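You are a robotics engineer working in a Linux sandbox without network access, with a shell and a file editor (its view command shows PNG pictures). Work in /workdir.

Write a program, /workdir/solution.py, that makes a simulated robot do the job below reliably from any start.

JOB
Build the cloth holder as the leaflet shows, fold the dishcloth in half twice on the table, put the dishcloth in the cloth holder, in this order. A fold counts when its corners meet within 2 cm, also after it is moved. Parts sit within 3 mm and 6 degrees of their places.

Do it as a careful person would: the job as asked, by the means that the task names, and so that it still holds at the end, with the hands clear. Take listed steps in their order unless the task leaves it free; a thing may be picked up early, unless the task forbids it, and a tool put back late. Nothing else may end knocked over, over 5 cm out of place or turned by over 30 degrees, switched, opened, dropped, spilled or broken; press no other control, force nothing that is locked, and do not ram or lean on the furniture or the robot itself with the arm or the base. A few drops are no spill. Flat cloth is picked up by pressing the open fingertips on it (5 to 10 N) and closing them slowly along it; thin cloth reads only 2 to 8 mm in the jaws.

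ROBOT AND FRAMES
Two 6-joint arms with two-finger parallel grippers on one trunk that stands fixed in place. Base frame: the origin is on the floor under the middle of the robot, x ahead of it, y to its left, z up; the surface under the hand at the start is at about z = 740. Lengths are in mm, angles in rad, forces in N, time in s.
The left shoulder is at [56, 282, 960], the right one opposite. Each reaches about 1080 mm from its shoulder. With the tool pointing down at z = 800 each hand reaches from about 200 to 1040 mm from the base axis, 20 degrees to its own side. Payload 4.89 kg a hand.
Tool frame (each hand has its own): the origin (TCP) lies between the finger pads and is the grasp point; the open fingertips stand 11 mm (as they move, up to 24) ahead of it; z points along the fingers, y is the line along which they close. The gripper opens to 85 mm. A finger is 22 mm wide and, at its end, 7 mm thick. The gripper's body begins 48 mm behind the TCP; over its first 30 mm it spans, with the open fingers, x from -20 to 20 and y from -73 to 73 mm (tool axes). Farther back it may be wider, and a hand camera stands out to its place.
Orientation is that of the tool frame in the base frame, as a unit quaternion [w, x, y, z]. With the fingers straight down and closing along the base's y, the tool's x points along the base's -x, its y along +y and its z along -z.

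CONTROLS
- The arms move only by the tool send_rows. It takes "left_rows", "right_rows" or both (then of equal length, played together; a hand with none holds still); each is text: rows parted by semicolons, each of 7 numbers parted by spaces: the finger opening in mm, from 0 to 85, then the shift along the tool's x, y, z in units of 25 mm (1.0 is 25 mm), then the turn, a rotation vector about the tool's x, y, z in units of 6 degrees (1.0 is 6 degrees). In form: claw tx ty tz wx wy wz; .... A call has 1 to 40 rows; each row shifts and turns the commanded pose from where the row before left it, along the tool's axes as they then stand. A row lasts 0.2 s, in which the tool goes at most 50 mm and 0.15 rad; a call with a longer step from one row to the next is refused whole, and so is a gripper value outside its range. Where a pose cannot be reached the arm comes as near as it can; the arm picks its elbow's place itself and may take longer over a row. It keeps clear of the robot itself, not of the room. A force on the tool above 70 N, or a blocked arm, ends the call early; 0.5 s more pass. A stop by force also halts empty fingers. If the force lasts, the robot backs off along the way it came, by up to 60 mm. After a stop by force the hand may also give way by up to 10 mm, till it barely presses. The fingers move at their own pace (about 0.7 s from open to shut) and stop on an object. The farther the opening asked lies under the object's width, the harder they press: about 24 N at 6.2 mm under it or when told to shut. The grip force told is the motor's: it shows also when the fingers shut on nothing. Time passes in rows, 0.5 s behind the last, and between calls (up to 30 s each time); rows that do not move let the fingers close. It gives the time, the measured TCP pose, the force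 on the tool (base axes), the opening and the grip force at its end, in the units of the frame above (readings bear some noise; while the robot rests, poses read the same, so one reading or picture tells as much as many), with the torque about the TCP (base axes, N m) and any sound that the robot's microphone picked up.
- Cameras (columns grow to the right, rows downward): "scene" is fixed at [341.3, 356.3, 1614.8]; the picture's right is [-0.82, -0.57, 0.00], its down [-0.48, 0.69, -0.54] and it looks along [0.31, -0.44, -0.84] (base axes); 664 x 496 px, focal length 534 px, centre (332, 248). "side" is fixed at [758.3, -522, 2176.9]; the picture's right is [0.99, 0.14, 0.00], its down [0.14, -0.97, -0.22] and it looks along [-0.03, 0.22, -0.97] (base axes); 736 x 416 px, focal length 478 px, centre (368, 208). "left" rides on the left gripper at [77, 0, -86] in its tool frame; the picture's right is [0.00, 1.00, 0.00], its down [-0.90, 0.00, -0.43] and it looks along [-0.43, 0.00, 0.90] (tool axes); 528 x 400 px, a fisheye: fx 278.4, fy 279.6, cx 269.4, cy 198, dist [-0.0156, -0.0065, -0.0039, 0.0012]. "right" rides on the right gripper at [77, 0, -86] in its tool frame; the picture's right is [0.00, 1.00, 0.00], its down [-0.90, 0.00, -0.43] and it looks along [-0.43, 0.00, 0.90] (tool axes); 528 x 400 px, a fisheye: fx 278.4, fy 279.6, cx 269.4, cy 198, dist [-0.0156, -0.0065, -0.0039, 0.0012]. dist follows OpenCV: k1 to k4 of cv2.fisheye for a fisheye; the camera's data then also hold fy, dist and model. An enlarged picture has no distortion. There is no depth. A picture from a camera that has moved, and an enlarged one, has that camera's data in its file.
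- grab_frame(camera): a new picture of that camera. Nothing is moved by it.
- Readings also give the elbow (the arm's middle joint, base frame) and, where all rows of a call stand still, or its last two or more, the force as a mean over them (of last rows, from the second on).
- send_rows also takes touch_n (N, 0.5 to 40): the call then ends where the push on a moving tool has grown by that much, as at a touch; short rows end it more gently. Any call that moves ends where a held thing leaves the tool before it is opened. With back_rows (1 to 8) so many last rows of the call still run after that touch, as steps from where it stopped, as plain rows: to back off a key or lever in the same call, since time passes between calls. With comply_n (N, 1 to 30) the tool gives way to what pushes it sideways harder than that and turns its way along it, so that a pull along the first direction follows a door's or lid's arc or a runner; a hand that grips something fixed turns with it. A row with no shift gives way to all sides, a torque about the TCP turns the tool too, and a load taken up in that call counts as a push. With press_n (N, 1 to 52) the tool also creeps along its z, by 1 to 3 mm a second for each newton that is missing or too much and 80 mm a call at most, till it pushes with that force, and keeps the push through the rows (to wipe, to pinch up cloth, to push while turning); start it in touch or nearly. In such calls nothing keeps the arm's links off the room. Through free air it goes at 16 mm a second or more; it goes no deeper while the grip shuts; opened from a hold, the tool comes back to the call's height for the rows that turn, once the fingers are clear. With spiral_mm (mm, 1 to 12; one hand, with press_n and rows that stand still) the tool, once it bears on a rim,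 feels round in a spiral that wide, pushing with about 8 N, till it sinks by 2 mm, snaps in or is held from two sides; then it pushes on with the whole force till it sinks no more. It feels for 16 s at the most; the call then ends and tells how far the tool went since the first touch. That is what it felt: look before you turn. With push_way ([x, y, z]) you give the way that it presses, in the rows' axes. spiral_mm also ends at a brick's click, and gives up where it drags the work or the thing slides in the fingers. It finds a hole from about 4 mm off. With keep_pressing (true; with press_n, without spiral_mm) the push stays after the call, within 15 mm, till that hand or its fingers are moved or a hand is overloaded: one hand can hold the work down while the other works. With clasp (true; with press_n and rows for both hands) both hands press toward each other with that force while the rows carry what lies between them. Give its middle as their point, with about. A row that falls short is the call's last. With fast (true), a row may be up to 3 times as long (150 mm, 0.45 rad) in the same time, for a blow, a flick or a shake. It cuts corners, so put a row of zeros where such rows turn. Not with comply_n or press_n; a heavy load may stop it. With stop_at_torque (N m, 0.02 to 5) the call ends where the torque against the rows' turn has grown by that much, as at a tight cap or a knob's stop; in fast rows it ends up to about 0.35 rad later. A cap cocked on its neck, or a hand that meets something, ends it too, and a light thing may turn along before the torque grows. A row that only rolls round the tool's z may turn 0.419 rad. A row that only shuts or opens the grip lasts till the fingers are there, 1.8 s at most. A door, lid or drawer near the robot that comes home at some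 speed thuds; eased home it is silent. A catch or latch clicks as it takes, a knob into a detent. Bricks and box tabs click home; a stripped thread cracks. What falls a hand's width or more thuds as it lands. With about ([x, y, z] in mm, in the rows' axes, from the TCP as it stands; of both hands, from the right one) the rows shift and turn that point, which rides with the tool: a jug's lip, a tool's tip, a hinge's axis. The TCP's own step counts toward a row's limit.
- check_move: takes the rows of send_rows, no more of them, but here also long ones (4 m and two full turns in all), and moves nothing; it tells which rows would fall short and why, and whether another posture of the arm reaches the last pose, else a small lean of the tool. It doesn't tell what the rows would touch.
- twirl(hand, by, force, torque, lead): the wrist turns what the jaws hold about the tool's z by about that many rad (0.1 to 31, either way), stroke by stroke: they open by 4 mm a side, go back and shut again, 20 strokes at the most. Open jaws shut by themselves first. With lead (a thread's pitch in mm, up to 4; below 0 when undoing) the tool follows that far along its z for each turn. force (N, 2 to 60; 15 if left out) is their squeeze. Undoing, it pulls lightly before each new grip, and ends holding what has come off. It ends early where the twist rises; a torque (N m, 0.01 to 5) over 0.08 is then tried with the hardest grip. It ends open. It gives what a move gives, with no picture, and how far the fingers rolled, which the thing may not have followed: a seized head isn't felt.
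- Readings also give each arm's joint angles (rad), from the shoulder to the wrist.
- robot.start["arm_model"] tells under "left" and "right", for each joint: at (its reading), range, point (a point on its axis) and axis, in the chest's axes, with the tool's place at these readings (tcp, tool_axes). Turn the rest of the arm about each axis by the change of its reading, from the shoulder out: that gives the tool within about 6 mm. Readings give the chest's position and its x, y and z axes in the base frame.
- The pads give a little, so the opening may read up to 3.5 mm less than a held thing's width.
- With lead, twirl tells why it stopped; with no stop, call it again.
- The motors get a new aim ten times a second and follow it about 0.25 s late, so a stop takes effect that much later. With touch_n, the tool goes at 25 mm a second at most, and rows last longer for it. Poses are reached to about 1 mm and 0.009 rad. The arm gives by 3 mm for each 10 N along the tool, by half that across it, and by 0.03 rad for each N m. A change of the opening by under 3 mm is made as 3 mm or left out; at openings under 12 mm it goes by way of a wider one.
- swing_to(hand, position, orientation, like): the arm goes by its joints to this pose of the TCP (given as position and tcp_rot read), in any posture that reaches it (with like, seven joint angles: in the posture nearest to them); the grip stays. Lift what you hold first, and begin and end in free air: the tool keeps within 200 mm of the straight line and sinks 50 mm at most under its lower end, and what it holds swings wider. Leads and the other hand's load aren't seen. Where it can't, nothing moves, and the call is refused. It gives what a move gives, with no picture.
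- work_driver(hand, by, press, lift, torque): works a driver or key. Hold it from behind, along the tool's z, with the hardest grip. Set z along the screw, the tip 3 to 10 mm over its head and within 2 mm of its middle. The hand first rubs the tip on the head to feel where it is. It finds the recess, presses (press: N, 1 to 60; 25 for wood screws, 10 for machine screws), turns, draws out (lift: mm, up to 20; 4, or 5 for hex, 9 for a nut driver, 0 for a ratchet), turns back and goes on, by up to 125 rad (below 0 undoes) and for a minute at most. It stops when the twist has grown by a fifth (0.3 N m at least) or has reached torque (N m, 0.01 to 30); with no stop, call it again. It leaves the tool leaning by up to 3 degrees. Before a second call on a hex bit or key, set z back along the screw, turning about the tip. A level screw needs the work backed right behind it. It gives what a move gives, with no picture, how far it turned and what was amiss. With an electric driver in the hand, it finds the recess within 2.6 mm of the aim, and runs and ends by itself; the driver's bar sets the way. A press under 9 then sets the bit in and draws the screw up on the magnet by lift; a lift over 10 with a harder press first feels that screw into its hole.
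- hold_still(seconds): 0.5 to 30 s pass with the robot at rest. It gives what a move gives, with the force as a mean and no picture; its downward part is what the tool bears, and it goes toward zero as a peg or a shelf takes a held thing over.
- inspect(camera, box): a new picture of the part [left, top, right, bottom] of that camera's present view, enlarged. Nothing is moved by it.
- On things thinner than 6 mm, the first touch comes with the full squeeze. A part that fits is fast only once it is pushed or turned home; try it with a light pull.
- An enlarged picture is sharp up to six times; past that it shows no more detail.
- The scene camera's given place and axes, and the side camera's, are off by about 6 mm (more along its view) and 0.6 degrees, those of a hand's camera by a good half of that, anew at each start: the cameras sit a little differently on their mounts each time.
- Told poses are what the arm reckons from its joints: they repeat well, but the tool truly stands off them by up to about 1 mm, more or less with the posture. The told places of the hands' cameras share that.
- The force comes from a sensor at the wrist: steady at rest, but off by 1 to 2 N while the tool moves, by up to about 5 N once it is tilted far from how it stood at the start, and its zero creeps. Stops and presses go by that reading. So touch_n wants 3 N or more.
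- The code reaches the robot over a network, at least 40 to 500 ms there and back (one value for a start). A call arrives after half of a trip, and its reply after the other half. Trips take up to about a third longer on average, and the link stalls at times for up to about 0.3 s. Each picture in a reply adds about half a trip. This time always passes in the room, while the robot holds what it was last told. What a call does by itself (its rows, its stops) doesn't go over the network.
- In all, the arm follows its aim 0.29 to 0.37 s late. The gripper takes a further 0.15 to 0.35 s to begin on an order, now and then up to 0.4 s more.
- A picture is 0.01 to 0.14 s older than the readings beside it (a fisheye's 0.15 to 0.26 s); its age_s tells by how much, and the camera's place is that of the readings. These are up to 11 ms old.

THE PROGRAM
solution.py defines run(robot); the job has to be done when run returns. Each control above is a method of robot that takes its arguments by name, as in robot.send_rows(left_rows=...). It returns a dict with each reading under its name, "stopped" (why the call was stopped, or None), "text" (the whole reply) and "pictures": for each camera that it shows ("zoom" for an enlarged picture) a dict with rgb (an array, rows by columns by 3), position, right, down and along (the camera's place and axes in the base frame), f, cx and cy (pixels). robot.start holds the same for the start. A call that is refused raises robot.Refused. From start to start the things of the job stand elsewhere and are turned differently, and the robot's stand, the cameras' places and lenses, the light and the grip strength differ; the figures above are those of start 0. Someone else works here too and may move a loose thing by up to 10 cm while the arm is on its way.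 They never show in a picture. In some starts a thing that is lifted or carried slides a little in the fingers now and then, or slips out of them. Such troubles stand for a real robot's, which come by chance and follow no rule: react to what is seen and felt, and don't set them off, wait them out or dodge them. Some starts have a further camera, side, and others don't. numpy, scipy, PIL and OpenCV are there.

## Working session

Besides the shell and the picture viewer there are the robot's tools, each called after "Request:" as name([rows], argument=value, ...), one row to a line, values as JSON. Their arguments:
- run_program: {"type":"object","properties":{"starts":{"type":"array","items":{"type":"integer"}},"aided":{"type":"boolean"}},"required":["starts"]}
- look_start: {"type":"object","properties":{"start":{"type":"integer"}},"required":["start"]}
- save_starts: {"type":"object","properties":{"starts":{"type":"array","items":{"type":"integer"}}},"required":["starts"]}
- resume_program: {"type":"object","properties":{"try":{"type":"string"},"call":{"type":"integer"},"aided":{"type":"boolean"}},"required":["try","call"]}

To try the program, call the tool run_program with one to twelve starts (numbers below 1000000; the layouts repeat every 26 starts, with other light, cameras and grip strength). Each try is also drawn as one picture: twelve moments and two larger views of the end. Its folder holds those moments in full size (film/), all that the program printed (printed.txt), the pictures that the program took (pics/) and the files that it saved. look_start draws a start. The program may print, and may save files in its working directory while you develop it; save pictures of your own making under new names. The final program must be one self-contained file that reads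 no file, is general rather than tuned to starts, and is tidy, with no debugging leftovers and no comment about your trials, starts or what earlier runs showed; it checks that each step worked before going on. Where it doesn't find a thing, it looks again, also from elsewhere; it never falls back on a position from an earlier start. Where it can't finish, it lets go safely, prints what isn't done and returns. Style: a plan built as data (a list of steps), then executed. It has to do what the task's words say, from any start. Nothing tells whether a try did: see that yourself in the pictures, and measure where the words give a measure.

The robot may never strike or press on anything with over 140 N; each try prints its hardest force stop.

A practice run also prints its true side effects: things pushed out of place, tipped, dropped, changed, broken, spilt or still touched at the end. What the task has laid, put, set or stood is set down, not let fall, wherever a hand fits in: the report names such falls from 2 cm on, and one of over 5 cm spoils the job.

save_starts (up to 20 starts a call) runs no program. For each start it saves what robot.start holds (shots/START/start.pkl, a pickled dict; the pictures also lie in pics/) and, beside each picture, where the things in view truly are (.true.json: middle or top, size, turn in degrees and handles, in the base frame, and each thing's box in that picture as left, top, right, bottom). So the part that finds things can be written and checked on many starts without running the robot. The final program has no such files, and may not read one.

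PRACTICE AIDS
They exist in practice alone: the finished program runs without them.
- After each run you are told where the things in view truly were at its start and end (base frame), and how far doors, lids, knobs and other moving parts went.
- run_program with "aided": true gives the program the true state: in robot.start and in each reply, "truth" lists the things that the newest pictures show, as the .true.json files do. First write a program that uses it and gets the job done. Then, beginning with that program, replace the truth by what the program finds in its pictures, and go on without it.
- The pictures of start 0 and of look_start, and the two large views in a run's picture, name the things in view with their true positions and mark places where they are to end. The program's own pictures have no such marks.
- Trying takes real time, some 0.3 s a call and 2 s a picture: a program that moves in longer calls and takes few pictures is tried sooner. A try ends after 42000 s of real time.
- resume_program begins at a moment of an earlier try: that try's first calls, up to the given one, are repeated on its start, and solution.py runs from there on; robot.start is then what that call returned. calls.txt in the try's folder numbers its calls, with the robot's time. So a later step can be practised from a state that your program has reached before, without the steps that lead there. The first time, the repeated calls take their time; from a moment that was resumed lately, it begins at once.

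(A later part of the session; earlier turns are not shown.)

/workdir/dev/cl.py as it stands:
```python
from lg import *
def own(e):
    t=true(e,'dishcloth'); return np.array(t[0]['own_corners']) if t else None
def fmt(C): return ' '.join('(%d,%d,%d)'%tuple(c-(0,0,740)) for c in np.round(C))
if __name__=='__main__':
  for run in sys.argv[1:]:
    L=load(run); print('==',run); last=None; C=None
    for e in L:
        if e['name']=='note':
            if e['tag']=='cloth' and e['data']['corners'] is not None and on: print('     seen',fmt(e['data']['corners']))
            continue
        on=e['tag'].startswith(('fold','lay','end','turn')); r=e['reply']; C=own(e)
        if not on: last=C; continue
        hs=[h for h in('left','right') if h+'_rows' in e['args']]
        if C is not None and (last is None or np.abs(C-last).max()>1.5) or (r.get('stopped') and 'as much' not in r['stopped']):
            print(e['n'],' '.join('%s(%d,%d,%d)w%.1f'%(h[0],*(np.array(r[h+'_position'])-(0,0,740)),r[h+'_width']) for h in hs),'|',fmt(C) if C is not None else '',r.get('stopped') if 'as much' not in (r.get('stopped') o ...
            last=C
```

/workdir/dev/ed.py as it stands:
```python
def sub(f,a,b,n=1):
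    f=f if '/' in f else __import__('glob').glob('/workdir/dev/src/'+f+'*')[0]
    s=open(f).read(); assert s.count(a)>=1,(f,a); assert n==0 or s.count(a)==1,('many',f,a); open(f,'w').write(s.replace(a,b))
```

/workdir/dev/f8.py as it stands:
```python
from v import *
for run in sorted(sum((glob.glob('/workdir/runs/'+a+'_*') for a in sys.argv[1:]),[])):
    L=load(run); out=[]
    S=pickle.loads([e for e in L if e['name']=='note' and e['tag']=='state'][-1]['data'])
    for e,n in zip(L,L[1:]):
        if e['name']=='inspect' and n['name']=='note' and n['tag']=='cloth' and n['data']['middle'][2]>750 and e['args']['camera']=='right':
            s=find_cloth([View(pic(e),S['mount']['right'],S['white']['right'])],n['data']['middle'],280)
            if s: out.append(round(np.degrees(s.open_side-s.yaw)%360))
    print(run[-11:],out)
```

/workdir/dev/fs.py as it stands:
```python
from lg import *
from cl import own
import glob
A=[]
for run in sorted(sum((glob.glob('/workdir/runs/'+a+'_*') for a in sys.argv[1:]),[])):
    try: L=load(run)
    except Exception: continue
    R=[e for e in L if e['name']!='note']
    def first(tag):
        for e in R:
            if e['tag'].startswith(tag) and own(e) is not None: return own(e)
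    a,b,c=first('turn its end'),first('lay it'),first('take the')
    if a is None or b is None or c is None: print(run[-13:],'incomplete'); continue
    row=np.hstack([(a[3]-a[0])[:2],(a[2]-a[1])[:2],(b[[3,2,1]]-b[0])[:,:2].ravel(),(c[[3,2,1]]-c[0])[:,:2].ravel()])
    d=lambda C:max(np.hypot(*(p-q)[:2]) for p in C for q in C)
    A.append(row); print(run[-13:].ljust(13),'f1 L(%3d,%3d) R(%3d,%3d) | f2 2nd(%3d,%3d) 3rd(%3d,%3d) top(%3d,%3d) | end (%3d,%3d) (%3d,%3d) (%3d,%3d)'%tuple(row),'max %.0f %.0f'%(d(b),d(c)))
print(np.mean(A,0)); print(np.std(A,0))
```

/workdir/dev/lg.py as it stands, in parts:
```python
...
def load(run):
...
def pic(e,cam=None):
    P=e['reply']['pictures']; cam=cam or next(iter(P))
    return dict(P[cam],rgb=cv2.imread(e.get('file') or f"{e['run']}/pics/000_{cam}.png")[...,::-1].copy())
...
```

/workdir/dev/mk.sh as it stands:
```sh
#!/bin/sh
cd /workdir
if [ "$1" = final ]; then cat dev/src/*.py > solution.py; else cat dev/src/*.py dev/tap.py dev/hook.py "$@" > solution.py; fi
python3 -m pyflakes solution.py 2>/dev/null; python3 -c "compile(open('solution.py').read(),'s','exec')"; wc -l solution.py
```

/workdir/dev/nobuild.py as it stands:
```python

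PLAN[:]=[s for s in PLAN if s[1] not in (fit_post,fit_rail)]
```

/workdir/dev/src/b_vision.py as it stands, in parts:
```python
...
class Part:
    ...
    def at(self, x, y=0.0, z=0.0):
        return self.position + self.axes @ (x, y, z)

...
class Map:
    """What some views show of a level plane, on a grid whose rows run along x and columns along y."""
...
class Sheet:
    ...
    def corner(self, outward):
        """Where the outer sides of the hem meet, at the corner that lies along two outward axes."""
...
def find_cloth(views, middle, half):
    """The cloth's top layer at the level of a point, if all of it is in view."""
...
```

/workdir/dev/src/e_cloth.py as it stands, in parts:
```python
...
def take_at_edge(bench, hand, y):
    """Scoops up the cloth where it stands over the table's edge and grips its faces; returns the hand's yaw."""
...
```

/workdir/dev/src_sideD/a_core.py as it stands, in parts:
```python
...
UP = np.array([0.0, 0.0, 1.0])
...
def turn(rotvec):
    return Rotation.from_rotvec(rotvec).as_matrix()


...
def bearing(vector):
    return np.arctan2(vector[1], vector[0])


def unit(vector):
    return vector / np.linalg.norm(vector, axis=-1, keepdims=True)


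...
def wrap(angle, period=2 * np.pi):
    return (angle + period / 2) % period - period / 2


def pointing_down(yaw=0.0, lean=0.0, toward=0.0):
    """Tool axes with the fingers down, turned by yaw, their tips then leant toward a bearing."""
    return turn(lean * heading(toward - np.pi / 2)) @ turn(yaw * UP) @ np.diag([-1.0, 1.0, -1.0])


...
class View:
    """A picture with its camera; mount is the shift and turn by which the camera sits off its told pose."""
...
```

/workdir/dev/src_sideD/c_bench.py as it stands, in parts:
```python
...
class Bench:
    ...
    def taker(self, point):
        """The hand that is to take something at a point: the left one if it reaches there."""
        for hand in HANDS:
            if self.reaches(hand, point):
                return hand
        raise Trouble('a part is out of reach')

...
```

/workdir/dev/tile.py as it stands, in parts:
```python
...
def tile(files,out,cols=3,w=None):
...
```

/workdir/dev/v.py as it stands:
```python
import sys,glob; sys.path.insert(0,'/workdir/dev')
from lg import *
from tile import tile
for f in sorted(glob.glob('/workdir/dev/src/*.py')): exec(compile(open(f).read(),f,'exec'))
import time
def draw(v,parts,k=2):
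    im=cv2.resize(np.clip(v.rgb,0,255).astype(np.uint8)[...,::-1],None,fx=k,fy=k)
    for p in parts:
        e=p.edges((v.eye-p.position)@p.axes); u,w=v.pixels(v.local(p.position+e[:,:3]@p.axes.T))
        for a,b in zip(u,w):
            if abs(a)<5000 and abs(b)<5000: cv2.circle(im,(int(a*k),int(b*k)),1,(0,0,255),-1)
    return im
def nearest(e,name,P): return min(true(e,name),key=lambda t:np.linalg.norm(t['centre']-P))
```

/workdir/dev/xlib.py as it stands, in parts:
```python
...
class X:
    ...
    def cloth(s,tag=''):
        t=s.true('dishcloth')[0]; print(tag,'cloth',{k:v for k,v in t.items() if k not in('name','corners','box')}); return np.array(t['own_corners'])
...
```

Request:
run_program(starts=[74,76,59,84,55,95], aided=true)

```text
start 74: the program ran to its end; ended at 164 s after 83 calls; force stops 0; side effects: none; picture: runs/046_start74/film.png
truly, at the start (base frame, mm): cloth holder middle [775.0, 301.0, 754.0], turned -87.0 degrees; corner post middle [705.0, -255.0, 784.0], turned -90.0 degrees; corner post middle [765.0, -255.0, 784.0], turned -90.0 degrees; corner post middle [825.0, -255.0, 784.0], turned -90.0 degrees; corner post middle [885.0, -255.0, 784.0], turned -90.0 degrees; holder rail middle [743.0, -509.0, 754.0], turned 173.0 degrees; holder rail middle [795.0, -370.0, 757.0], turned -90.0 degrees; holder rail middle [795.0, -315.0, 757.0], turned -90.0 degrees; dishcloth middle [806.0, -31.0, 743.0], its own corners [[651.0, 127.0, 743.0], [648.0, -175.0, 745.0], [952.0, -183.0, 743.0], [954.0, 119.0, 743.0]], 100% lying open; table top [995.0, -40.0, 740.0], turned 90.0 degrees; cloth holder top [775.0, 301.0, 754.0], turned -87.0 degrees; rail board middle [795.0, -340.0, 750.0], turned -90.0 degrees
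truly, at the end (base frame, mm): cloth holder middle [755.0, 297.0, 754.0], turned -92.0 degrees; corner post middle [705.0, -255.0, 784.0], turned -90.0 degrees; corner post middle [765.0, -255.0, 784.0], turned -90.0 degrees; corner post middle [825.0, -255.0, 784.0], turned -90.0 degrees; corner post middle [885.0, -255.0, 784.0], turned -90.0 degrees; holder rail middle [743.0, -509.0, 754.0], turned 173.0 degrees; holder rail middle [795.0, -370.0, 757.0], turned -90.0 degrees; holder rail middle [795.0, -315.0, 757.0], turned -90.0 degrees; dishcloth middle [731.0, -21.0, 746.0], its own corners [[876.0, 64.0, 743.0], [576.0, 27.0, 745.0], [582.0, 39.0, 755.0], [877.0, 64.0, 753.0]], 53% lying open; table top [995.0, -40.0, 740.0], turned 90.0 degrees; cloth holder top [755.0, 297.0, 754.0], turned -92.0 degrees
fold it in half again: a part is out of reach
fold it in half again: a part is out of reach
fold it in half again: a part is out of reach
fold it in half again: a part is out of reach
fold it in half again: a part is out of reach
fold it in half again: a part is out of reach
fold it in half again: a part is out of reach
fold it in half again: a part is out of reach
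Not done: fold it in half again; turn its corners to the front right; lay it into the holder; take the hands clear
wall 333

start 76: the program ran to its end; ended at 373 s after 147 calls; force stops 0; side effects: none; picture: runs/046_start76/film.png
truly, at the start (base frame, mm): cloth holder middle [776.0, 119.0, 754.0], turned -91.0 degrees; corner post middle [590.0, -413.0, 784.0], turned -87.0 degrees; corner post middle [650.0, -410.0, 784.0], turned -87.0 degrees; corner post middle [710.0, -407.0, 784.0], turned -87.0 degrees; corner post middle [770.0, -404.0, 784.0], turned -87.0 degrees; holder rail middle [603.0, -600.0, 757.0], turned -68.0 degrees; holder rail middle [686.0, -523.0, 757.0], turned -87.0 degrees; holder rail middle [683.0, -468.0, 757.0], turned -87.0 degrees; dishcloth middle [706.0, -181.0, 743.0], its own corners [[551.0, -22.0, 743.0], [548.0, -324.0, 745.0], [852.0, -333.0, 743.0], [854.0, -31.0, 743.0]], 100% lying open; table top [895.0, -190.0, 740.0], turned 90.0 degrees; cloth holder top [776.0, 119.0, 754.0], turned -91.0 degrees; rail board middle [684.0, -493.0, 750.0], turned -87.0 degrees
truly, at the end (base frame, mm): cloth holder middle [655.0, 145.0, 754.0], turned -88.0 degrees; corner post middle [590.0, -413.0, 784.0], turned -87.0 degrees; corner post middle [650.0, -410.0, 784.0], turned -87.0 degrees; corner post middle [710.0, -407.0, 784.0], turned -87.0 degrees; corner post middle [770.0, -404.0, 784.0], turned -87.0 degrees; holder rail middle [603.0, -600.0, 757.0], turned -68.0 degrees; holder rail middle [686.0, -523.0, 757.0], turned -87.0 degrees; holder rail middle [683.0, -468.0, 757.0], turned -87.0 degrees; dishcloth middle [659.0, 139.0, 773.0], its own corners [[595.0, 85.0, 757.0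], [583.0, 79.0, 786.0], [575.0, 75.0, 771.0], [589.0, 73.0, 772.0]], 26% lying open; table top [895.0, -190.0, 740.0], turned 90.0 degrees; cloth holder top [655.0, 145.0, 754.0], turned -88.0 degrees; rail board middle [684.0, -493.0, 750.0], turned -87.0 degrees
wall 911

start 59: the program ran to its end; ended at 376 s after 143 calls; force stops 0; side effects: none; picture: runs/046_start59/film.png
truly, at the start (base frame, mm): cloth holder middle [769.0, 314.0, 755.0], turned -68.0 degrees; corner post middle [663.0, -203.0, 784.0], turned -93.0 degrees; corner post middle [723.0, -206.0, 784.0], turned -93.0 degrees; corner post middle [783.0, -209.0, 784.0], turned -93.0 degrees; corner post middle [843.0, -211.0, 784.0], turned -93.0 degrees; holder rail middle [720.0, -462.0, 753.0], turned -152.0 degrees; holder rail middle [747.0, -322.0, 757.0], turned -93.0 degrees; holder rail middle [731.0, -247.0, 757.0], turned -98.0 degrees; dishcloth middle [755.0, 19.0, 743.0], its own corners [[601.0, 178.0, 743.0], [598.0, -124.0, 745.0], [902.0, -133.0, 743.0], [902.0, 170.0, 743.0]], 100% lying open; table top [945.0, 10.0, 740.0], turned 90.0 degrees; cloth holder top [769.0, 314.0, 755.0], turned -68.0 degrees; rail board middle [749.0, -292.0, 750.0], turned -93.0 degrees
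truly, at the end (base frame, mm): cloth holder middle [702.0, 342.0, 754.0], turned -88.0 degrees; corner post middle [663.0, -203.0, 784.0], turned -93.0 degrees; corner post middle [723.0, -206.0, 784.0], turned -93.0 degrees; corner post middle [783.0, -209.0, 784.0], turned -93.0 degrees; corner post middle [843.0, -211.0, 784.0], turned -93.0 degrees; holder rail middle [720.0, -462.0, 753.0], turned -152.0 degrees; holder rail middle [747.0, -322.0, 757.0], turned -93.0 degrees; holder rail middle [731.0, -247.0, 757.0], turned -98.0 degrees; dishcloth middle [702.0, 334.0, 771.0], its own corners [[634.0, 267.0, 757.0], [628.0, 274.0, 773.0], [619.0, 269.0, 763.0], [628.0, 271.0, 760.0]], 25% lying open; table top [945.0, 10.0, 740.0], turned 90.0 degrees; cloth holder top [702.0, 342.0, 754.0], turned -88.0 degrees
wall 964

start 84: the program ran to its end; ended at 371 s after 141 calls; force stops 0; side effects: none; picture: runs/046_start84/film.png
truly, at the start (base frame, mm): cloth holder middle [657.0, 115.0, 754.0], turned -79.0 degrees; corner post middle [530.0, -303.0, 784.0], turned -91.0 degrees; corner post middle [590.0, -304.0, 784.0], turned -91.0 degrees; corner post middle [650.0, -305.0, 784.0], turned -91.0 degrees; corner post middle [710.0, -306.0, 784.0], turned -91.0 degrees; holder rail middle [559.0, -481.0, 757.0], turned 84.0 degrees; holder rail middle [618.0, -420.0, 757.0], turned -91.0 degrees; holder rail middle [619.0, -365.0, 757.0], turned -91.0 degrees; dishcloth middle [656.0, -79.0, 749.0], its own corners [[505.0, 72.0, 743.0], [498.0, -219.0, 745.0], [801.0, -230.0, 743.0], [803.0, 63.0, 770.0]], 100% lying open; table top [845.0, -90.0, 740.0], turned 90.0 degrees; cloth holder top [657.0, 115.0, 754.0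], turned -79.0 degrees; rail board middle [619.0, -390.0, 750.0], turned -91.0 degrees; red t-shirt middle [745.0, 617.0, 742.0], its own corners (two of the hem, then the upper outer ends) [[578.0, 385.0, 742.0], [911.0, 385.0, 742.0], [997.0, 731.0, 743.0], [492.0, 731.0, 743.0]], the middle of its top edge [745.0, 819.0, 742.0], 100% lying open
truly, at the end (base frame, mm): cloth holder middle [607.0, 232.0, 754.0], turned -92.0 degrees; corner post middle [530.0, -303.0, 784.0], turned -91.0 degrees; corner post middle [590.0, -304.0, 784.0], turned -91.0 degrees; corner post middle [650.0, -305.0, 784.0], turned -91.0 degrees; corner post middle [710.0, -306.0, 784.0], turned -91.0 degrees; holder rail middle [559.0, -481.0, 757.0], turned 84.0 degrees; holder rail middle [618.0, -420.0, 757.0], turned -91.0 degrees; holder rail middle [619.0, -365.0, 757.0], turned -91.0 degrees; dishcloth middle [608.0, 227.0, 773.0], its own corners [[542.0, 170.0, 757.0], [531.0, 171.0, 786.0], [522.0, 166.0, 771.0], [537.0, 159.0, 773.0]], 27% lying open; table top [845.0, -90.0, 740.0], turned 90.0 degrees; cloth holder top [607.0, 232.0, 754.0], turned -92.0 degrees; red t-shirt middle [745.0, 617.0, 742.0], its own corners (two of the hem, then the upper outer ends) [[578.0, 385.0, 742.0], [911.0, 385.0, 742.0], [997.0, 731.0, 743.0], [492.0, 731.0, 743.0]], the middle of its top edge [745.0, 819.0, 742.0], 100% lying open; rail board middle [619.0, -390.0, 750.0], turned -91.0 degrees
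wall 974

start 55: the program ran to its end; ended at 391 s after 138 calls; force stops 0; side effects: none; picture: runs/046_start55/film.png
truly, at the start (base frame, mm): cloth holder middle [562.0, 319.0, 754.0], turned -105.0 degrees; corner post middle [482.0, -218.0, 784.0], turned -88.0 degrees; corner post middle [542.0, -216.0, 784.0], turned -88.0 degrees; corner post middle [602.0, -213.0, 784.0], turned -88.0 degrees; corner post middle [661.0, -211.0, 784.0], turned -88.0 degrees; holder rail middle [578.0, -384.0, 757.0], turned -88.0 degrees; holder rail middle [576.0, -329.0, 757.0], turned -88.0 degrees; holder rail middle [570.0, -259.0, 757.0], turned 86.0 degrees; dishcloth middle [606.0, 19.0, 743.0], its own corners [[451.0, 177.0, 743.0], [448.0, -125.0, 745.0], [752.0, -133.0, 743.0], [754.0, 169.0, 743.0]], 100% lying open; table top [795.0, 10.0, 740.0], turned 90.0 degrees; cloth holder top [562.0, 319.0, 754.0], turned -105.0 degrees; rail board middle [575.0, -299.0, 750.0], turned -88.0 degrees; cloth holder leaflet middle [923.0, 28.0, 873.0], turned -87.0 degrees; red t-shirt middle [695.0, 716.0, 742.0], its own corners (two of the hem, then the upper outer ends) [[528.0, 485.0, 742.0], [861.0, 485.0, 742.0], [947.0, 831.0, 743.0], [443.0, 831.0, 743.0]], the middle of its top edge [695.0, 919.0, 742.0], 100% lying open
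truly, at the end (base frame, mm): cloth holder middle [609.0, 344.0, 754.0], turned -92.0 degrees; corner post middle [482.0, -218.0, 784.0], turned -88.0 degrees; corner post middle [542.0, -216.0, 784.0], turned -88.0 degrees; corner post middle [602.0, -213.0, 784.0], turned -88.0 degrees; corner post middle [661.0, -211.0, 784.0], turned -88.0 degrees; holder rail middle [578.0, -384.0, 757.0], turned -88.0 degrees; holder rail middle [576.0, -329.0, 757.0], turned -88.0 degrees; holder rail middle [570.0, -259.0, 757.0], turned 86.0 degrees; dishcloth middle [610.0, 338.0, 771.0], its own corners [[539.0, 278.0, 757.0], [531.0, 285.0, 773.0], [522.0, 279.0, 765.0], [530.0, 280.0, 762.0]], 26% lying open; table top [795.0, 10.0, 740.0], turned 90.0 degrees; cloth holder top [609.0, 344.0, 754.0], turned -92.0 degrees; red t-shirt middle [695.0, 716.0, 742.0], its own corners (two of the hem, then the upper outer ends) [[529.0, 485.0, 742.0], [861.0, 485.0, 742.0], [947.0, 831.0, 743.0], [443.0, 831.0, 743.0]], the middle of its top edge [695.0, 919.0, 742.0], 100% lying open
wall 1032

start 95: the program ran to its end; ended at 349 s after 129 calls; force stops 0; side effects: none; picture: runs/046_start95/film.png
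truly, at the start (base frame, mm): cloth holder middle [869.0, 203.0, 754.0], turned -94.0 degrees; corner post middle [712.0, -346.0, 784.0], turned -95.0 degrees; corner post middle [772.0, -352.0, 784.0], turned -95.0 degrees; corner post middle [832.0, -357.0, 784.0], turned -95.0 degrees; corner post middle [891.0, -362.0, 784.0], turned -95.0 degrees; holder rail middle [737.0, -608.0, 753.0], turned -140.0 degrees; holder rail middle [792.0, -469.0, 757.0], turned -95.0 degrees; holder rail middle [796.0, -414.0, 757.0], turned -95.0 degrees; dishcloth middle [806.0, -131.0, 743.0], its own corners [[651.0, 27.0, 743.0], [648.0, -275.0, 745.0], [952.0, -283.0, 743.0], [954.0, 19.0, 743.0]], 100% lying open; table top [995.0, -140.0, 740.0], turned 90.0 degrees; cloth holder top [869.0, 203.0, 754.0], turned -94.0 degrees; rail board middle [794.0, -439.0, 750.0], turned -95.0 degrees
truly, at the end (base frame, mm): cloth holder middle [743.0, 184.0, 754.0], turned -89.0 degrees; corner post middle [712.0, -346.0, 784.0], turned -95.0 degrees; corner post middle [772.0, -352.0, 784.0], turned -95.0 degrees; corner post middle [832.0, -357.0, 784.0], turned -95.0 degrees; corner post middle [891.0, -362.0, 784.0], turned -95.0 degrees; holder rail middle [737.0, -608.0, 753.0], turned -140.0 degrees; holder rail middle [792.0, -469.0, 757.0], turned -95.0 degrees; holder rail middle [796.0, -414.0, 757.0], turned -95.0 degrees; dishcloth middle [745.0, 182.0, 772.0], its own corners [[671.0, 138.0, 757.0], [671.0, 122.0, 780.0], [663.0, 123.0, 764.0], [674.0, 120.0, 757.0]], 25% lying open; table top [995.0, -140.0, 740.0], turned 90.0 degrees; cloth holder top [743.0, 184.0, 754.0], turned -89.0 degrees
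wall 867
```

```bash
cd /workdir/dev && python3 fs.py 046; python3 f8.py 046; python3 cl.py 046_start76 | tail -50
```

```text
s/046_start55 f1 L(  4,  3) R( -9, 13) | f2 2nd( -3,  4) 3rd(-10,  2) top(  2, 12) | end ( -9,  2) (-17,  1) ( -8,  7) max 16 17
s/046_start59 f1 L(  4,  2) R( -5, 14) | f2 2nd( -3,  5) 3rd( -8,  3) top(  0, 12) | end ( -6,  4) (-15,  2) ( -6,  7) max 12 15
s/046_start74 incomplete
s/046_start76 f1 L(  4,  2) R( -7, 12) | f2 2nd( -1,  4) 3rd(-10,  4) top(  3, 10) | end ( -6,-12) (-20,-10) (-12, -6) max 14 22
s/046_start84 f1 L(  2,  0) R( -7, 10) | f2 2nd( -2,  1) 3rd(-14,  3) top( -5, 14) | end ( -5,-11) (-20, -4) (-11,  1) max 15 20
s/046_start95 f1 L(  5,  3) R( -9, 12) | f2 2nd( -3,  3) 3rd( -9,  5) top(  0, 14) | end (  3,-18) ( -8,-15) (  0,-16) max 14 18
[  3.8   2.   -7.4  12.2  -2.4   3.4 -10.2   3.4   0.   12.4  -4.6  -7.  -16.   -5.2  -7.4  -1.4]
[1.  1.1 1.5 1.3 0.8 1.4 2.  1.  2.8 1.5 4.  8.5 4.4 6.5 4.3 8.7]
046_start55 [188, 115, 114, 114, 46, 151, 225, 225, 224]
046_start59 [186, 106, 106, 105, 45, 300, 224, 224, 223]
046_start74 [188, 121, 119, 119, 119, 119, 118, 118, 119, 119, 119]
046_start76 [190, 125, 125, 125, 48, 151, 224, 224, 222]
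046_start84 [185, 108, 108, 105, 44, 305, 223, 223, 222]
046_start95 [186, 110, 109, 107, 42, 302, 225, 225, 225]
== 046_start76
     seen (550,-23,5) (547,-325,5) (856,-331,5) (850,-24,5)
70 r(543,-177,19)w70.3 | (506,-25,3) (500,-327,5) (803,-337,3) (809,-37,3) 
     seen (503,-24,5) (499,-329,5) (807,-338,5) (811,-33,5)
76 l(793,-57,26)w4.1 r(788,-313,27)w4.1 | (524,-25,3) (518,-327,5) (790,-336,3) (794,-39,6) 
77 l(540,-45,37)w4.1 r(549,-293,37)w4.1 | (522,-25,3) (518,-327,5) (564,-316,20) (553,-27,22) 
78 l(540,-45,37)w30.0 r(550,-293,37)w30.0 | (522,-25,3) (518,-327,5) (573,-295,26) (532,-26,30) 
79 l(488,-45,104)w30.0 r(497,-291,104)w30.0 | (522,-25,3) (518,-327,5) (511,-315,18) (526,-23,13) 
     seen (524,-22,14) (509,-317,14) (665,-341,14) (677,-30,14)
86 r(646,-177,19)w80.7 | (782,-84,3) (491,-128,5) (501,-119,18) (785,-88,13) 
     seen (499,-116,14) (501,-275,14) (802,-236,14) (787,-84,14)
     seen (498,-117,14) (501,-275,14) (802,-236,14) (787,-83,14)
94 r(633,-188,23)w70.7 | (775,-86,3) (475,-125,5) (485,-115,18) (778,-91,13) 
     seen (483,-113,14) (487,-272,14) (784,-239,14) (779,-86,14)
101 r(486,-188,30)w4.4 | (775,-86,3) (477,-129,14) (487,-119,24) (778,-90,13) 
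102 r(762,-165,48)w4.4 | (775,-86,3) (772,-105,41) (782,-94,38) (778,-90,12) 
103 r(762,-165,48)w15.2 | (775,-86,3) (773,-103,39) (784,-91,32) (778,-90,12) 
104 r(783,-164,39)w65.1 | (775,-86,3) (778,-97,21) (787,-89,10) (777,-89,8) 
     seen (628,-106,25) (643,-245,25) (802,-241,25) (778,-95,25)
108 r(713,-171,27)w80.3 | (775,-86,3) (776,-97,21) (787,-89,10) (778,-89,8) 
110 r(570,-170,27)w80.7 | (496,-97,3) (506,-98,21) (500,-86,11) (500,-95,8) 
     seen (504,-97,25) (499,-246,25) (635,-248,25) (654,-96,25)
114 r(574,-171,28)w80.3 | (496,-96,3) (509,-97,21) (501,-85,11) (500,-94,8) 
116 r(571,-171,27)w80.3 | (493,-249,3) (496,-237,21) (483,-244,11) (492,-245,8) 
117 r(611,-171,234)w79.9 | (493,-249,3) (496,-239,21) (483,-245,11) (492,-245,8) 
     seen (498,-90,25) (495,-240,25) (642,-245,25) (650,-112,25)
     seen (499,-90,25) (495,-240,25) (643,-245,25) (650,-111,25)
128 r(546,-165,30)w70.3 | (475,-250,0) (477,-240,19) (464,-246,7) (473,-246,5) 
     seen (476,-92,25) (475,-242,25) (623,-244,25) (626,-108,25)
138 l(487,-200,30)w12.6 | (480,-246,15) (486,-238,45) (471,-236,32) (480,-244,25) 
139 l(700,126,219)w12.6 | (703,78,206) (703,90,235) (688,88,225) (699,81,218) 
140 l(589,120,46)w12.6 | (593,87,17) (589,84,60) (574,86,48) (588,73,37) 
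141 l(603,121,59)w50.0 | (595,85,18) (588,82,62) (576,79,44) (590,73,37) 
142 l(553,118,91)w50.0 | (595,85,17) (583,79,46) (575,75,31) (589,73,32) 
     seen (582,210,37) (583,77,37) (734,76,37) (733,216,37)
```

```bash
cd /workdir/dev && cat lay.py; python3 lay.py 046_start55 046_start59 046_start76 046_start84 046_start95; cat tile.py | head -30
```

```text
from lg import *
from cl import *
for run in sys.argv[1:]:
    L=load(run)
    E=[t for t in L[0]['reply']['truth'] if t['name']=='table'][0]['top'][0]-400
    print('==',run,'edge',E)
    for e in L:
        if e['name']=='note' or not e['tag'].startswith('lay'): continue
        if 'left_rows' in e['args']:
            p,A=pose(e,'left')
            if A[2,2]>-0.95:
                print(e['n'],p-(E,0,740),'lean',round(np.degrees(np.arccos(-A[2,2]))),'w',e['reply']['left_width'],fmt(own(e)-(E,0,0)), e['reply']['left_wrist_force'],e['reply']['stopped'] or '')
== 046_start55 edge 395.0
126 [-25.3  -3.1  15.6] lean 45 w 80.1 (-21,-54,0) (-19,-43,19) (-31,-52,8) (-24,-51,5) [3.5, -0.3, 1.8] 
127 [ 1.7 -2.7 14.7] lean 45 w 80.1 (-21,-54,0) (-19,-43,19) (-31,-52,8) (-24,-51,5) [3.1, -0.7, 1.4] 
128 [ 1.7 -2.8 14.7] lean 45 w 66.1 (-21,-54,0) (-19,-43,19) (-31,-52,8) (-24,-51,5) [3.1, -0.7, 1.4] 
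129 [-6.4 -3.7 29.7] lean 45 w 66.1 (-21,-54,0) (-19,-43,19) (-31,-52,8) (-24,-51,5) [3.7, -0.4, 1.5] 
130 [-6.4 -3.7 29.9] lean 45 w 12.9 (-15,-50,14) (-8,-41,44) (-22,-44,34) (-16,-48,26) [3.5, -0.5, 2.1] 
131 [256.5 321.8 222.4] lean 45 w 12.9 (254,273,210) (255,285,238) (243,280,230) (250,275,222) [3.2, -0.5, 1.2] 
132 [145.4 324.5  46.8] lean 45 w 12.9 (147,275,28) (143,287,61) (131,283,51) (140,276,42) [3.5, -0.1, 4.4] 
133 [159.7 324.   59.3] lean 45 w 50.0 (145,277,21) (142,285,54) (130,282,38) (137,279,31) [2.9, -0.2, 1.7] 
134 [109.7 325.   91.3] lean 45 w 50.0 (144,278,17) (136,285,33) (127,279,25) (135,280,22) [3.4, -0.6, 1.5] 
== 046_start59 edge 545.0
131 [-26.4 -14.1  15.5] lean 45 w 80.3 (-20,-66,-1) (-19,-54,19) (-28,-63,8) (-23,-61,4) [0.6, -0.7, 1.4] 
132 [  0.  -12.5  14.6] lean 45 w 80.3 (-20,-66,-1) (-19,-54,19) (-28,-63,8) (-23,-61,4) [0.2, -0.8, 0.3] 
133 [  0.  -12.5  14.6] lean 45 w 66.4 (-20,-66,-1) (-19,-54,19) (-28,-63,8) (-23,-61,4) [0.2, -0.9, 0.4] 
134 [ -6.9 -13.   30.2] lean 45 w 66.4 (-20,-66,-1) (-19,-54,19) (-28,-63,8) (-23,-61,4) [0.4, -1.1, 0.7] 
135 [ -6.9 -13.1  30.4] lean 45 w 13.6 (-14,-63,12) (-2,-52,48) (-17,-58,33) (-13,-59,26) [0.4, -1.1, 1.2] 
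136 [199.1 322.9 222. ] lean 45 w 13.6 (205,271,212) (206,284,240) (194,278,229) (201,276,222) [0.4, -0.7, -0.2] 
137 [ 89.4 317.5  47.9] lean 45 w 13.6 (92,265,27) (97,279,66) (80,274,50) (89,269,41) [0.9, -0.5, 3.4] 
138 [103.5 317.4  61.1] lean 45 w 49.6 (90,266,23) (88,274,54) (76,273,39) (85,271,32) [0.0, -1.2, 0.7] 
139 [ 53.5 315.4  93.5] lean 45 w 49.6 (89,267,17) (83,274,33) (74,269,23) (83,271,20) [1.0, -0.8, 0.4] 
== 046_start76 edge 495.0
134 [ -25.9 -200.6   14.4] lean 45 w 80.3 (-20,-250,-1) (-19,-241,18) (-31,-247,7) (-22,-247,5) [2.1, -1.2, -1.1] 
135 [   2.  -200.1   15. ] lean 45 w 80.3 (-20,-250,-1) (-19,-241,18) (-31,-247,7) (-22,-247,5) [2.4, -1.3, -1.0] 
136 [   2.  -200.1   15. ] lean 45 w 65.9 (-20,-250,-1) (-19,-241,18) (-31,-247,7) (-22,-247,5) [2.2, -1.3, -1.2] 
137 [  -7.8 -200.3   30. ] lean 45 w 66.2 (-20,-250,0) (-19,-241,19) (-31,-247,7) (-22,-247,5) [2.3, -1.5, -1.1] 
138 [  -7.8 -200.3   30.2] lean 45 w 12.6 (-15,-246,15) (-9,-238,45) (-24,-236,32) (-15,-244,25) [2.1, -1.6, -1.1] 
139 [205.9 126.4 219.8] lean 45 w 12.6 (208,78,206) (208,90,235) (193,88,225) (204,81,218) [2.7, -1.8, -1.7] 
140 [ 94.3 120.7  46.3] lean 46 w 12.6 (98,87,17) (94,84,60) (79,86,48) (93,73,37) [1.9, -1.1, 0.8] 
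141 [108.2 121.5  59.8] lean 46 w 50.0 (100,85,18) (93,82,62) (81,79,44) (95,73,37) [1.1, -1.7, -1.2] 
142 [ 58.8 118.4  91.8] lean 46 w 50.0 (100,85,17) (88,79,46) (80,75,31) (94,73,32) [2.8, -2.1, -1.9] 
== 046_start84 edge 445.0
129 [ -27.3 -125.    15.1] lean 45 w 80.1 (-16,-181,0) (-19,-166,19) (-29,-175,5) (-18,-179,6) [-0.1, 0.4, 0.2] 
130 [   2.4 -124.8   15.8] lean 45 w 80.1 (-16,-181,0) (-19,-166,19) (-29,-175,5) (-18,-179,6) [-0.5, 0.8, 0.1] 
131 [   2.3 -124.8   15.7] lean 45 w 66.0 (-16,-181,0) (-19,-166,19) (-29,-175,5) (-18,-179,6) [-0.4, 0.6, 0.0] 
132 [  -7.3 -125.6   29.5] lean 45 w 66.0 (-16,-181,0) (-19,-166,19) (-29,-175,5) (-18,-179,6) [0.0, 0.7, -0.2] 
133 [  -7.4 -125.6   29.9] lean 45 w 10.8 (-13,-177,12) (-5,-163,45) (-22,-166,34) (-12,-176,22) [0.2, 0.6, 0.9] 
134 [205.9 210.8 220.6] lean 45 w 10.8 (204,158,207) (209,174,237) (192,170,225) (208,158,218) [0.0, 0.4, -0.4] 
135 [ 96.1 213.2  47.4] lean 46 w 10.8 (95,171,18) (97,176,62) (80,174,51) (95,160,36) [0.0, 1.0, 4.8] 
136 [109.2 212.3  59.8] lean 45 w 50.1 (97,170,18) (92,171,60) (79,170,40) (95,159,35) [-0.3, 0.4, -0.4] 
137 [ 59.3 213.7  91.4] lean 45 w 50.1 (97,170,17) (86,171,46) (77,166,31) (92,159,33) [0.1, 0.7, -0.3] 
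== 046_start95 edge 595.0
117 [ -27.1 -173.6   14.9] lean 45 w 80.0 (-19,-229,-1) (-19,-215,19) (-28,-223,9) (-23,-226,5) [2.3, 0.8, 1.4] 
118 [  -0.2 -173.8   15.5] lean 45 w 80.0 (-19,-229,-1) (-19,-215,19) (-28,-223,9) (-23,-226,5) [2.2, 1.1, 1.7] 
119 [  -0.2 -173.7   15.3] lean 45 w 65.9 (-19,-229,-1) (-19,-215,19) (-28,-223,9) (-23,-226,5) [1.9, 1.1, 1.6] 
120 [  -7.2 -173.1   29.8] lean 45 w 65.9 (-19,-229,-1) (-19,-215,19) (-28,-223,9) (-23,-226,5) [3.0, 0.7, 1.4] 
121 [  -7.3 -173.2   30.6] lean 45 w 9.3 (-12,-225,13) (-1,-211,46) (-14,-220,41) (-14,-224,24) [2.5, 1.1, 3.3] 
122 [192.7 163.  218.9] lean 45 w 9.0 (194,110,206) (201,126,235) (189,117,230) (193,112,218) [2.2, 0.9, 0.7] 
123 [ 82.5 162.2  49. ] lean 46 w 9.3 (75,147,17) (87,125,63) (76,115,55) (79,116,24) [3.5, 1.2, 7.9] 
124 [ 96.1 162.6  60.4] lean 45 w 49.9 (76,138,17) (78,121,45) (70,122,28) (82,118,19) [2.6, 1.2, 1.2] 
125 [ 46.2 161.8  92.4] lean 45 w 49.9 (76,138,17) (76,122,40) (68,123,24) (79,120,17) [2.5, 0.9, 1.6] 
import sys,cv2,numpy as np,os
def tile(files,out,cols=3,w=None):
    ims=[cv2.imread(f) if isinstance(f,str) else f for f in files]
    if w: ims=[cv2.resize(i,(w,int(i.shape[0]*w/i.shape[1])),interpolation=cv2.INTER_AREA) for i in ims]
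    H=max(i.shape[0] for i in ims);W=max(i.shape[1] for i in ims)
    rows=(len(ims)+cols-1)//cols
    o=np.zeros((rows*H,cols*W,3),np.uint8)
    for k,i in enumerate(ims):
        i=i.copy()
        if isinstance(files[k],str): cv2.putText(i,os.path.basename(files[k])[:-4],(3,14),0,.45,(0,255,255),1)
        o[k//cols*H:k//cols*H+i.shape[0],k%cols*W:k%cols*W+i.shape[1]]=i
    cv2.imwrite(out,o)
if __name__=='__main__':
    tile(sys.argv[4:],sys.argv[1],int(sys.argv[2]),int(sys.argv[3]))
```

View /workdir/runs/046_start76/film.png

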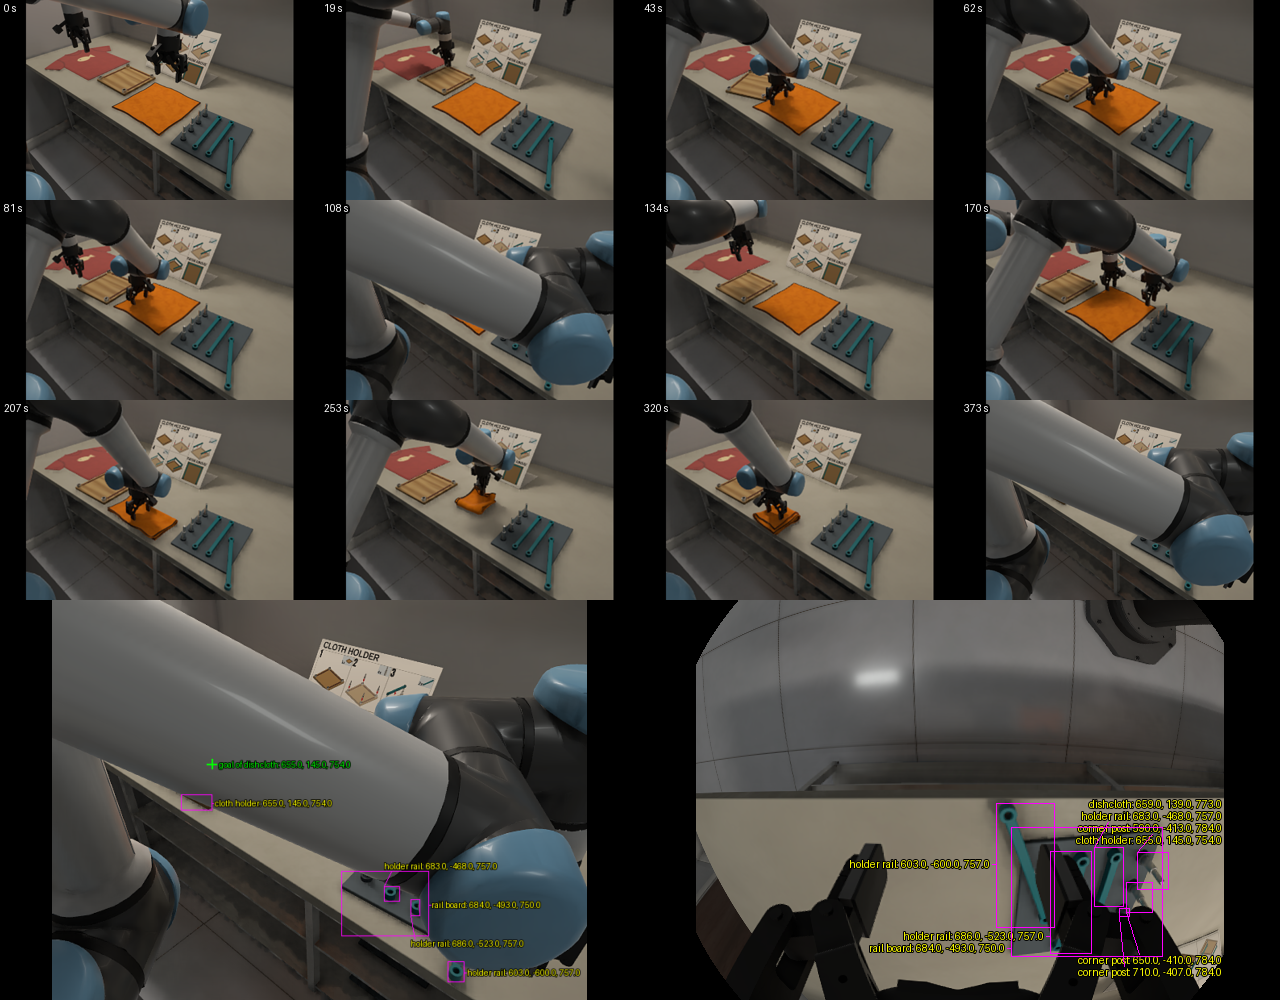

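```bash
cd /workdir/dev && cat > f10.py <<'E'
from v import *
ims=[]
for run in sorted(sum((glob.glob('/workdir/runs/'+a+'_*') for a in sys.argv[1:]),[])):
    L=load(run); out=[]
    S=pickle.loads([e for e in L if e['name']=='note' and e['tag']=='state'][-1]['data'])
    last=None
    for e,n in zip(L,L[1:]):
        if e['name']=='inspect' and n['name']=='note' and n['tag']=='cloth' and n['data']['middle'][2]>750 and e['args']['camera']=='right':
            V=View(pic(e),S['mount']['right'],S['white']['right'])
            s=find_cloth([V],n['data']['middle'],280)
            if not s or (last is not None and abs(wrap(s.open_side-last))<0.3): continue
            last=s.open_side
            top=Map([V],n['data']['middle'],280,1)
            d=cv2.erode(cv2.GaussianBlur(top.rgb[..., 0], (0, 0), 1), np.ones((11, 11)))
            rc=np.int32(s.outline[:,:2]-top.corner[:2]); dk=d[rc[:,0],rc[:,1]]/np.median(top.rgb[top.cloth,0])
            C=s.corners; mids=[(C[i],C[(i+1)%4]) for i in range(4)]
            side=np.argmin([np.abs(np.cross(unit(b-a),s.outline-a)[:,2]) for a,b in mids],0)
            out.append('%d:'%round(np.degrees(s.open_side-s.yaw)%360)+'/'.join('%.2f'%np.median(dk[side==k]) for k in range(4)))
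            ims.append(np.uint8(np.clip(top.rgb[::-1,::-1,::-1][100:460,100:460],0,255)))
    print(run[-11:],*out)
from tile import tile
tile(ims[:12],'/tmp/t.png',4,300)
E
python3 f10.py 046
```

```text
046_start55 188:0.13/0.12/0.71/0.18 115:0.11/0.50/0.23/0.17 46:0.40/0.40/0.17/0.16 151:0.13/0.40/0.74/0.16 225:0.13/0.11/0.75/0.71
046_start59 186:0.11/0.10/0.69/0.16 106:0.10/0.46/0.15/0.16 45:0.36/0.39/0.12/0.14 300:0.36/0.10/0.14/0.70 224:0.11/0.09/0.72/0.70
046_start74 188:0.15/0.13/0.70/0.20 121:0.13/0.55/0.32/0.21
046_start76 190:0.16/0.17/0.71/0.26 125:0.15/0.53/0.33/0.25 48:0.43/0.42/0.22/0.19 151:0.15/0.42/0.74/0.19 224:0.15/0.13/0.73/0.70
046_start84 185:0.12/0.11/0.71/0.15 108:0.10/0.52/0.17/0.15 44:0.41/0.43/0.15/0.15 305:0.40/0.11/0.15/0.66 223:0.11/0.10/0.73/0.67
046_start95 186:0.10/0.10/0.68/0.14 110:0.09/0.48/0.17/0.13 42:0.44/0.39/0.13/0.14 302:0.40/0.08/0.14/0.68 225:0.11/0.10/0.71/0.69
```

```bash
cd /workdir/dev && python3 - <<'E'
from ed import sub
sub('b_',"bearing(np.log(darkest + 12) @ inward)","bearing(darkest @ inward)")
sub('e_',"frame @ (52, -21, 17)","frame @ (48, -22, 17)")
sub('e_',"frame @ (65, 37, 17)","frame @ (72, 36, 17)")
sub('e_','''        hand, onward = bench.taker((far_left + far_right) / 2), bearing(far_left - near_left)
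        yaw = take_at_edge(bench, hand, near_left[1] - 76)
        end, axes = far_left + turn(2 * onward * UP) @ (-31, -74, 9), pointing_down(yaw + 2 * onward)
''','''        twist = 2 * bearing(far_left - near_left)
        end = far_left + turn(twist * UP) @ (-35, -74, 9)
        hand = bench.taker(end)
        axes = pointing_down(take_at_edge(bench, hand, near_left[1] - 76) + twist)
''')
sub('e_',"bench.cloth.corners[1, 1] + 42","bench.cloth.corners[1, 1] + 38")
sub('e_',"bench.base.at(depth, -21, height)","bench.base.at(depth, -27, height)")
E
python3 f8.py 046; cd ..; dev/mk.sh dev/nobuild.py
```

```text
046_start55 [185, 108, 108, 107, 47, 155, 223, 224, 222]
046_start59 [184, 102, 102, 101, 47, 296, 223, 223, 222]
046_start74 [185, 113, 111, 111, 111, 111, 111, 111, 111, 111, 111]
046_start76 [186, 116, 116, 116, 48, 154, 223, 223, 221]
046_start84 [183, 103, 103, 101, 45, 302, 221, 221, 220]
046_start95 [183, 105, 104, 102, 41, 301, 224, 224, 222]
1494 solution.py
```

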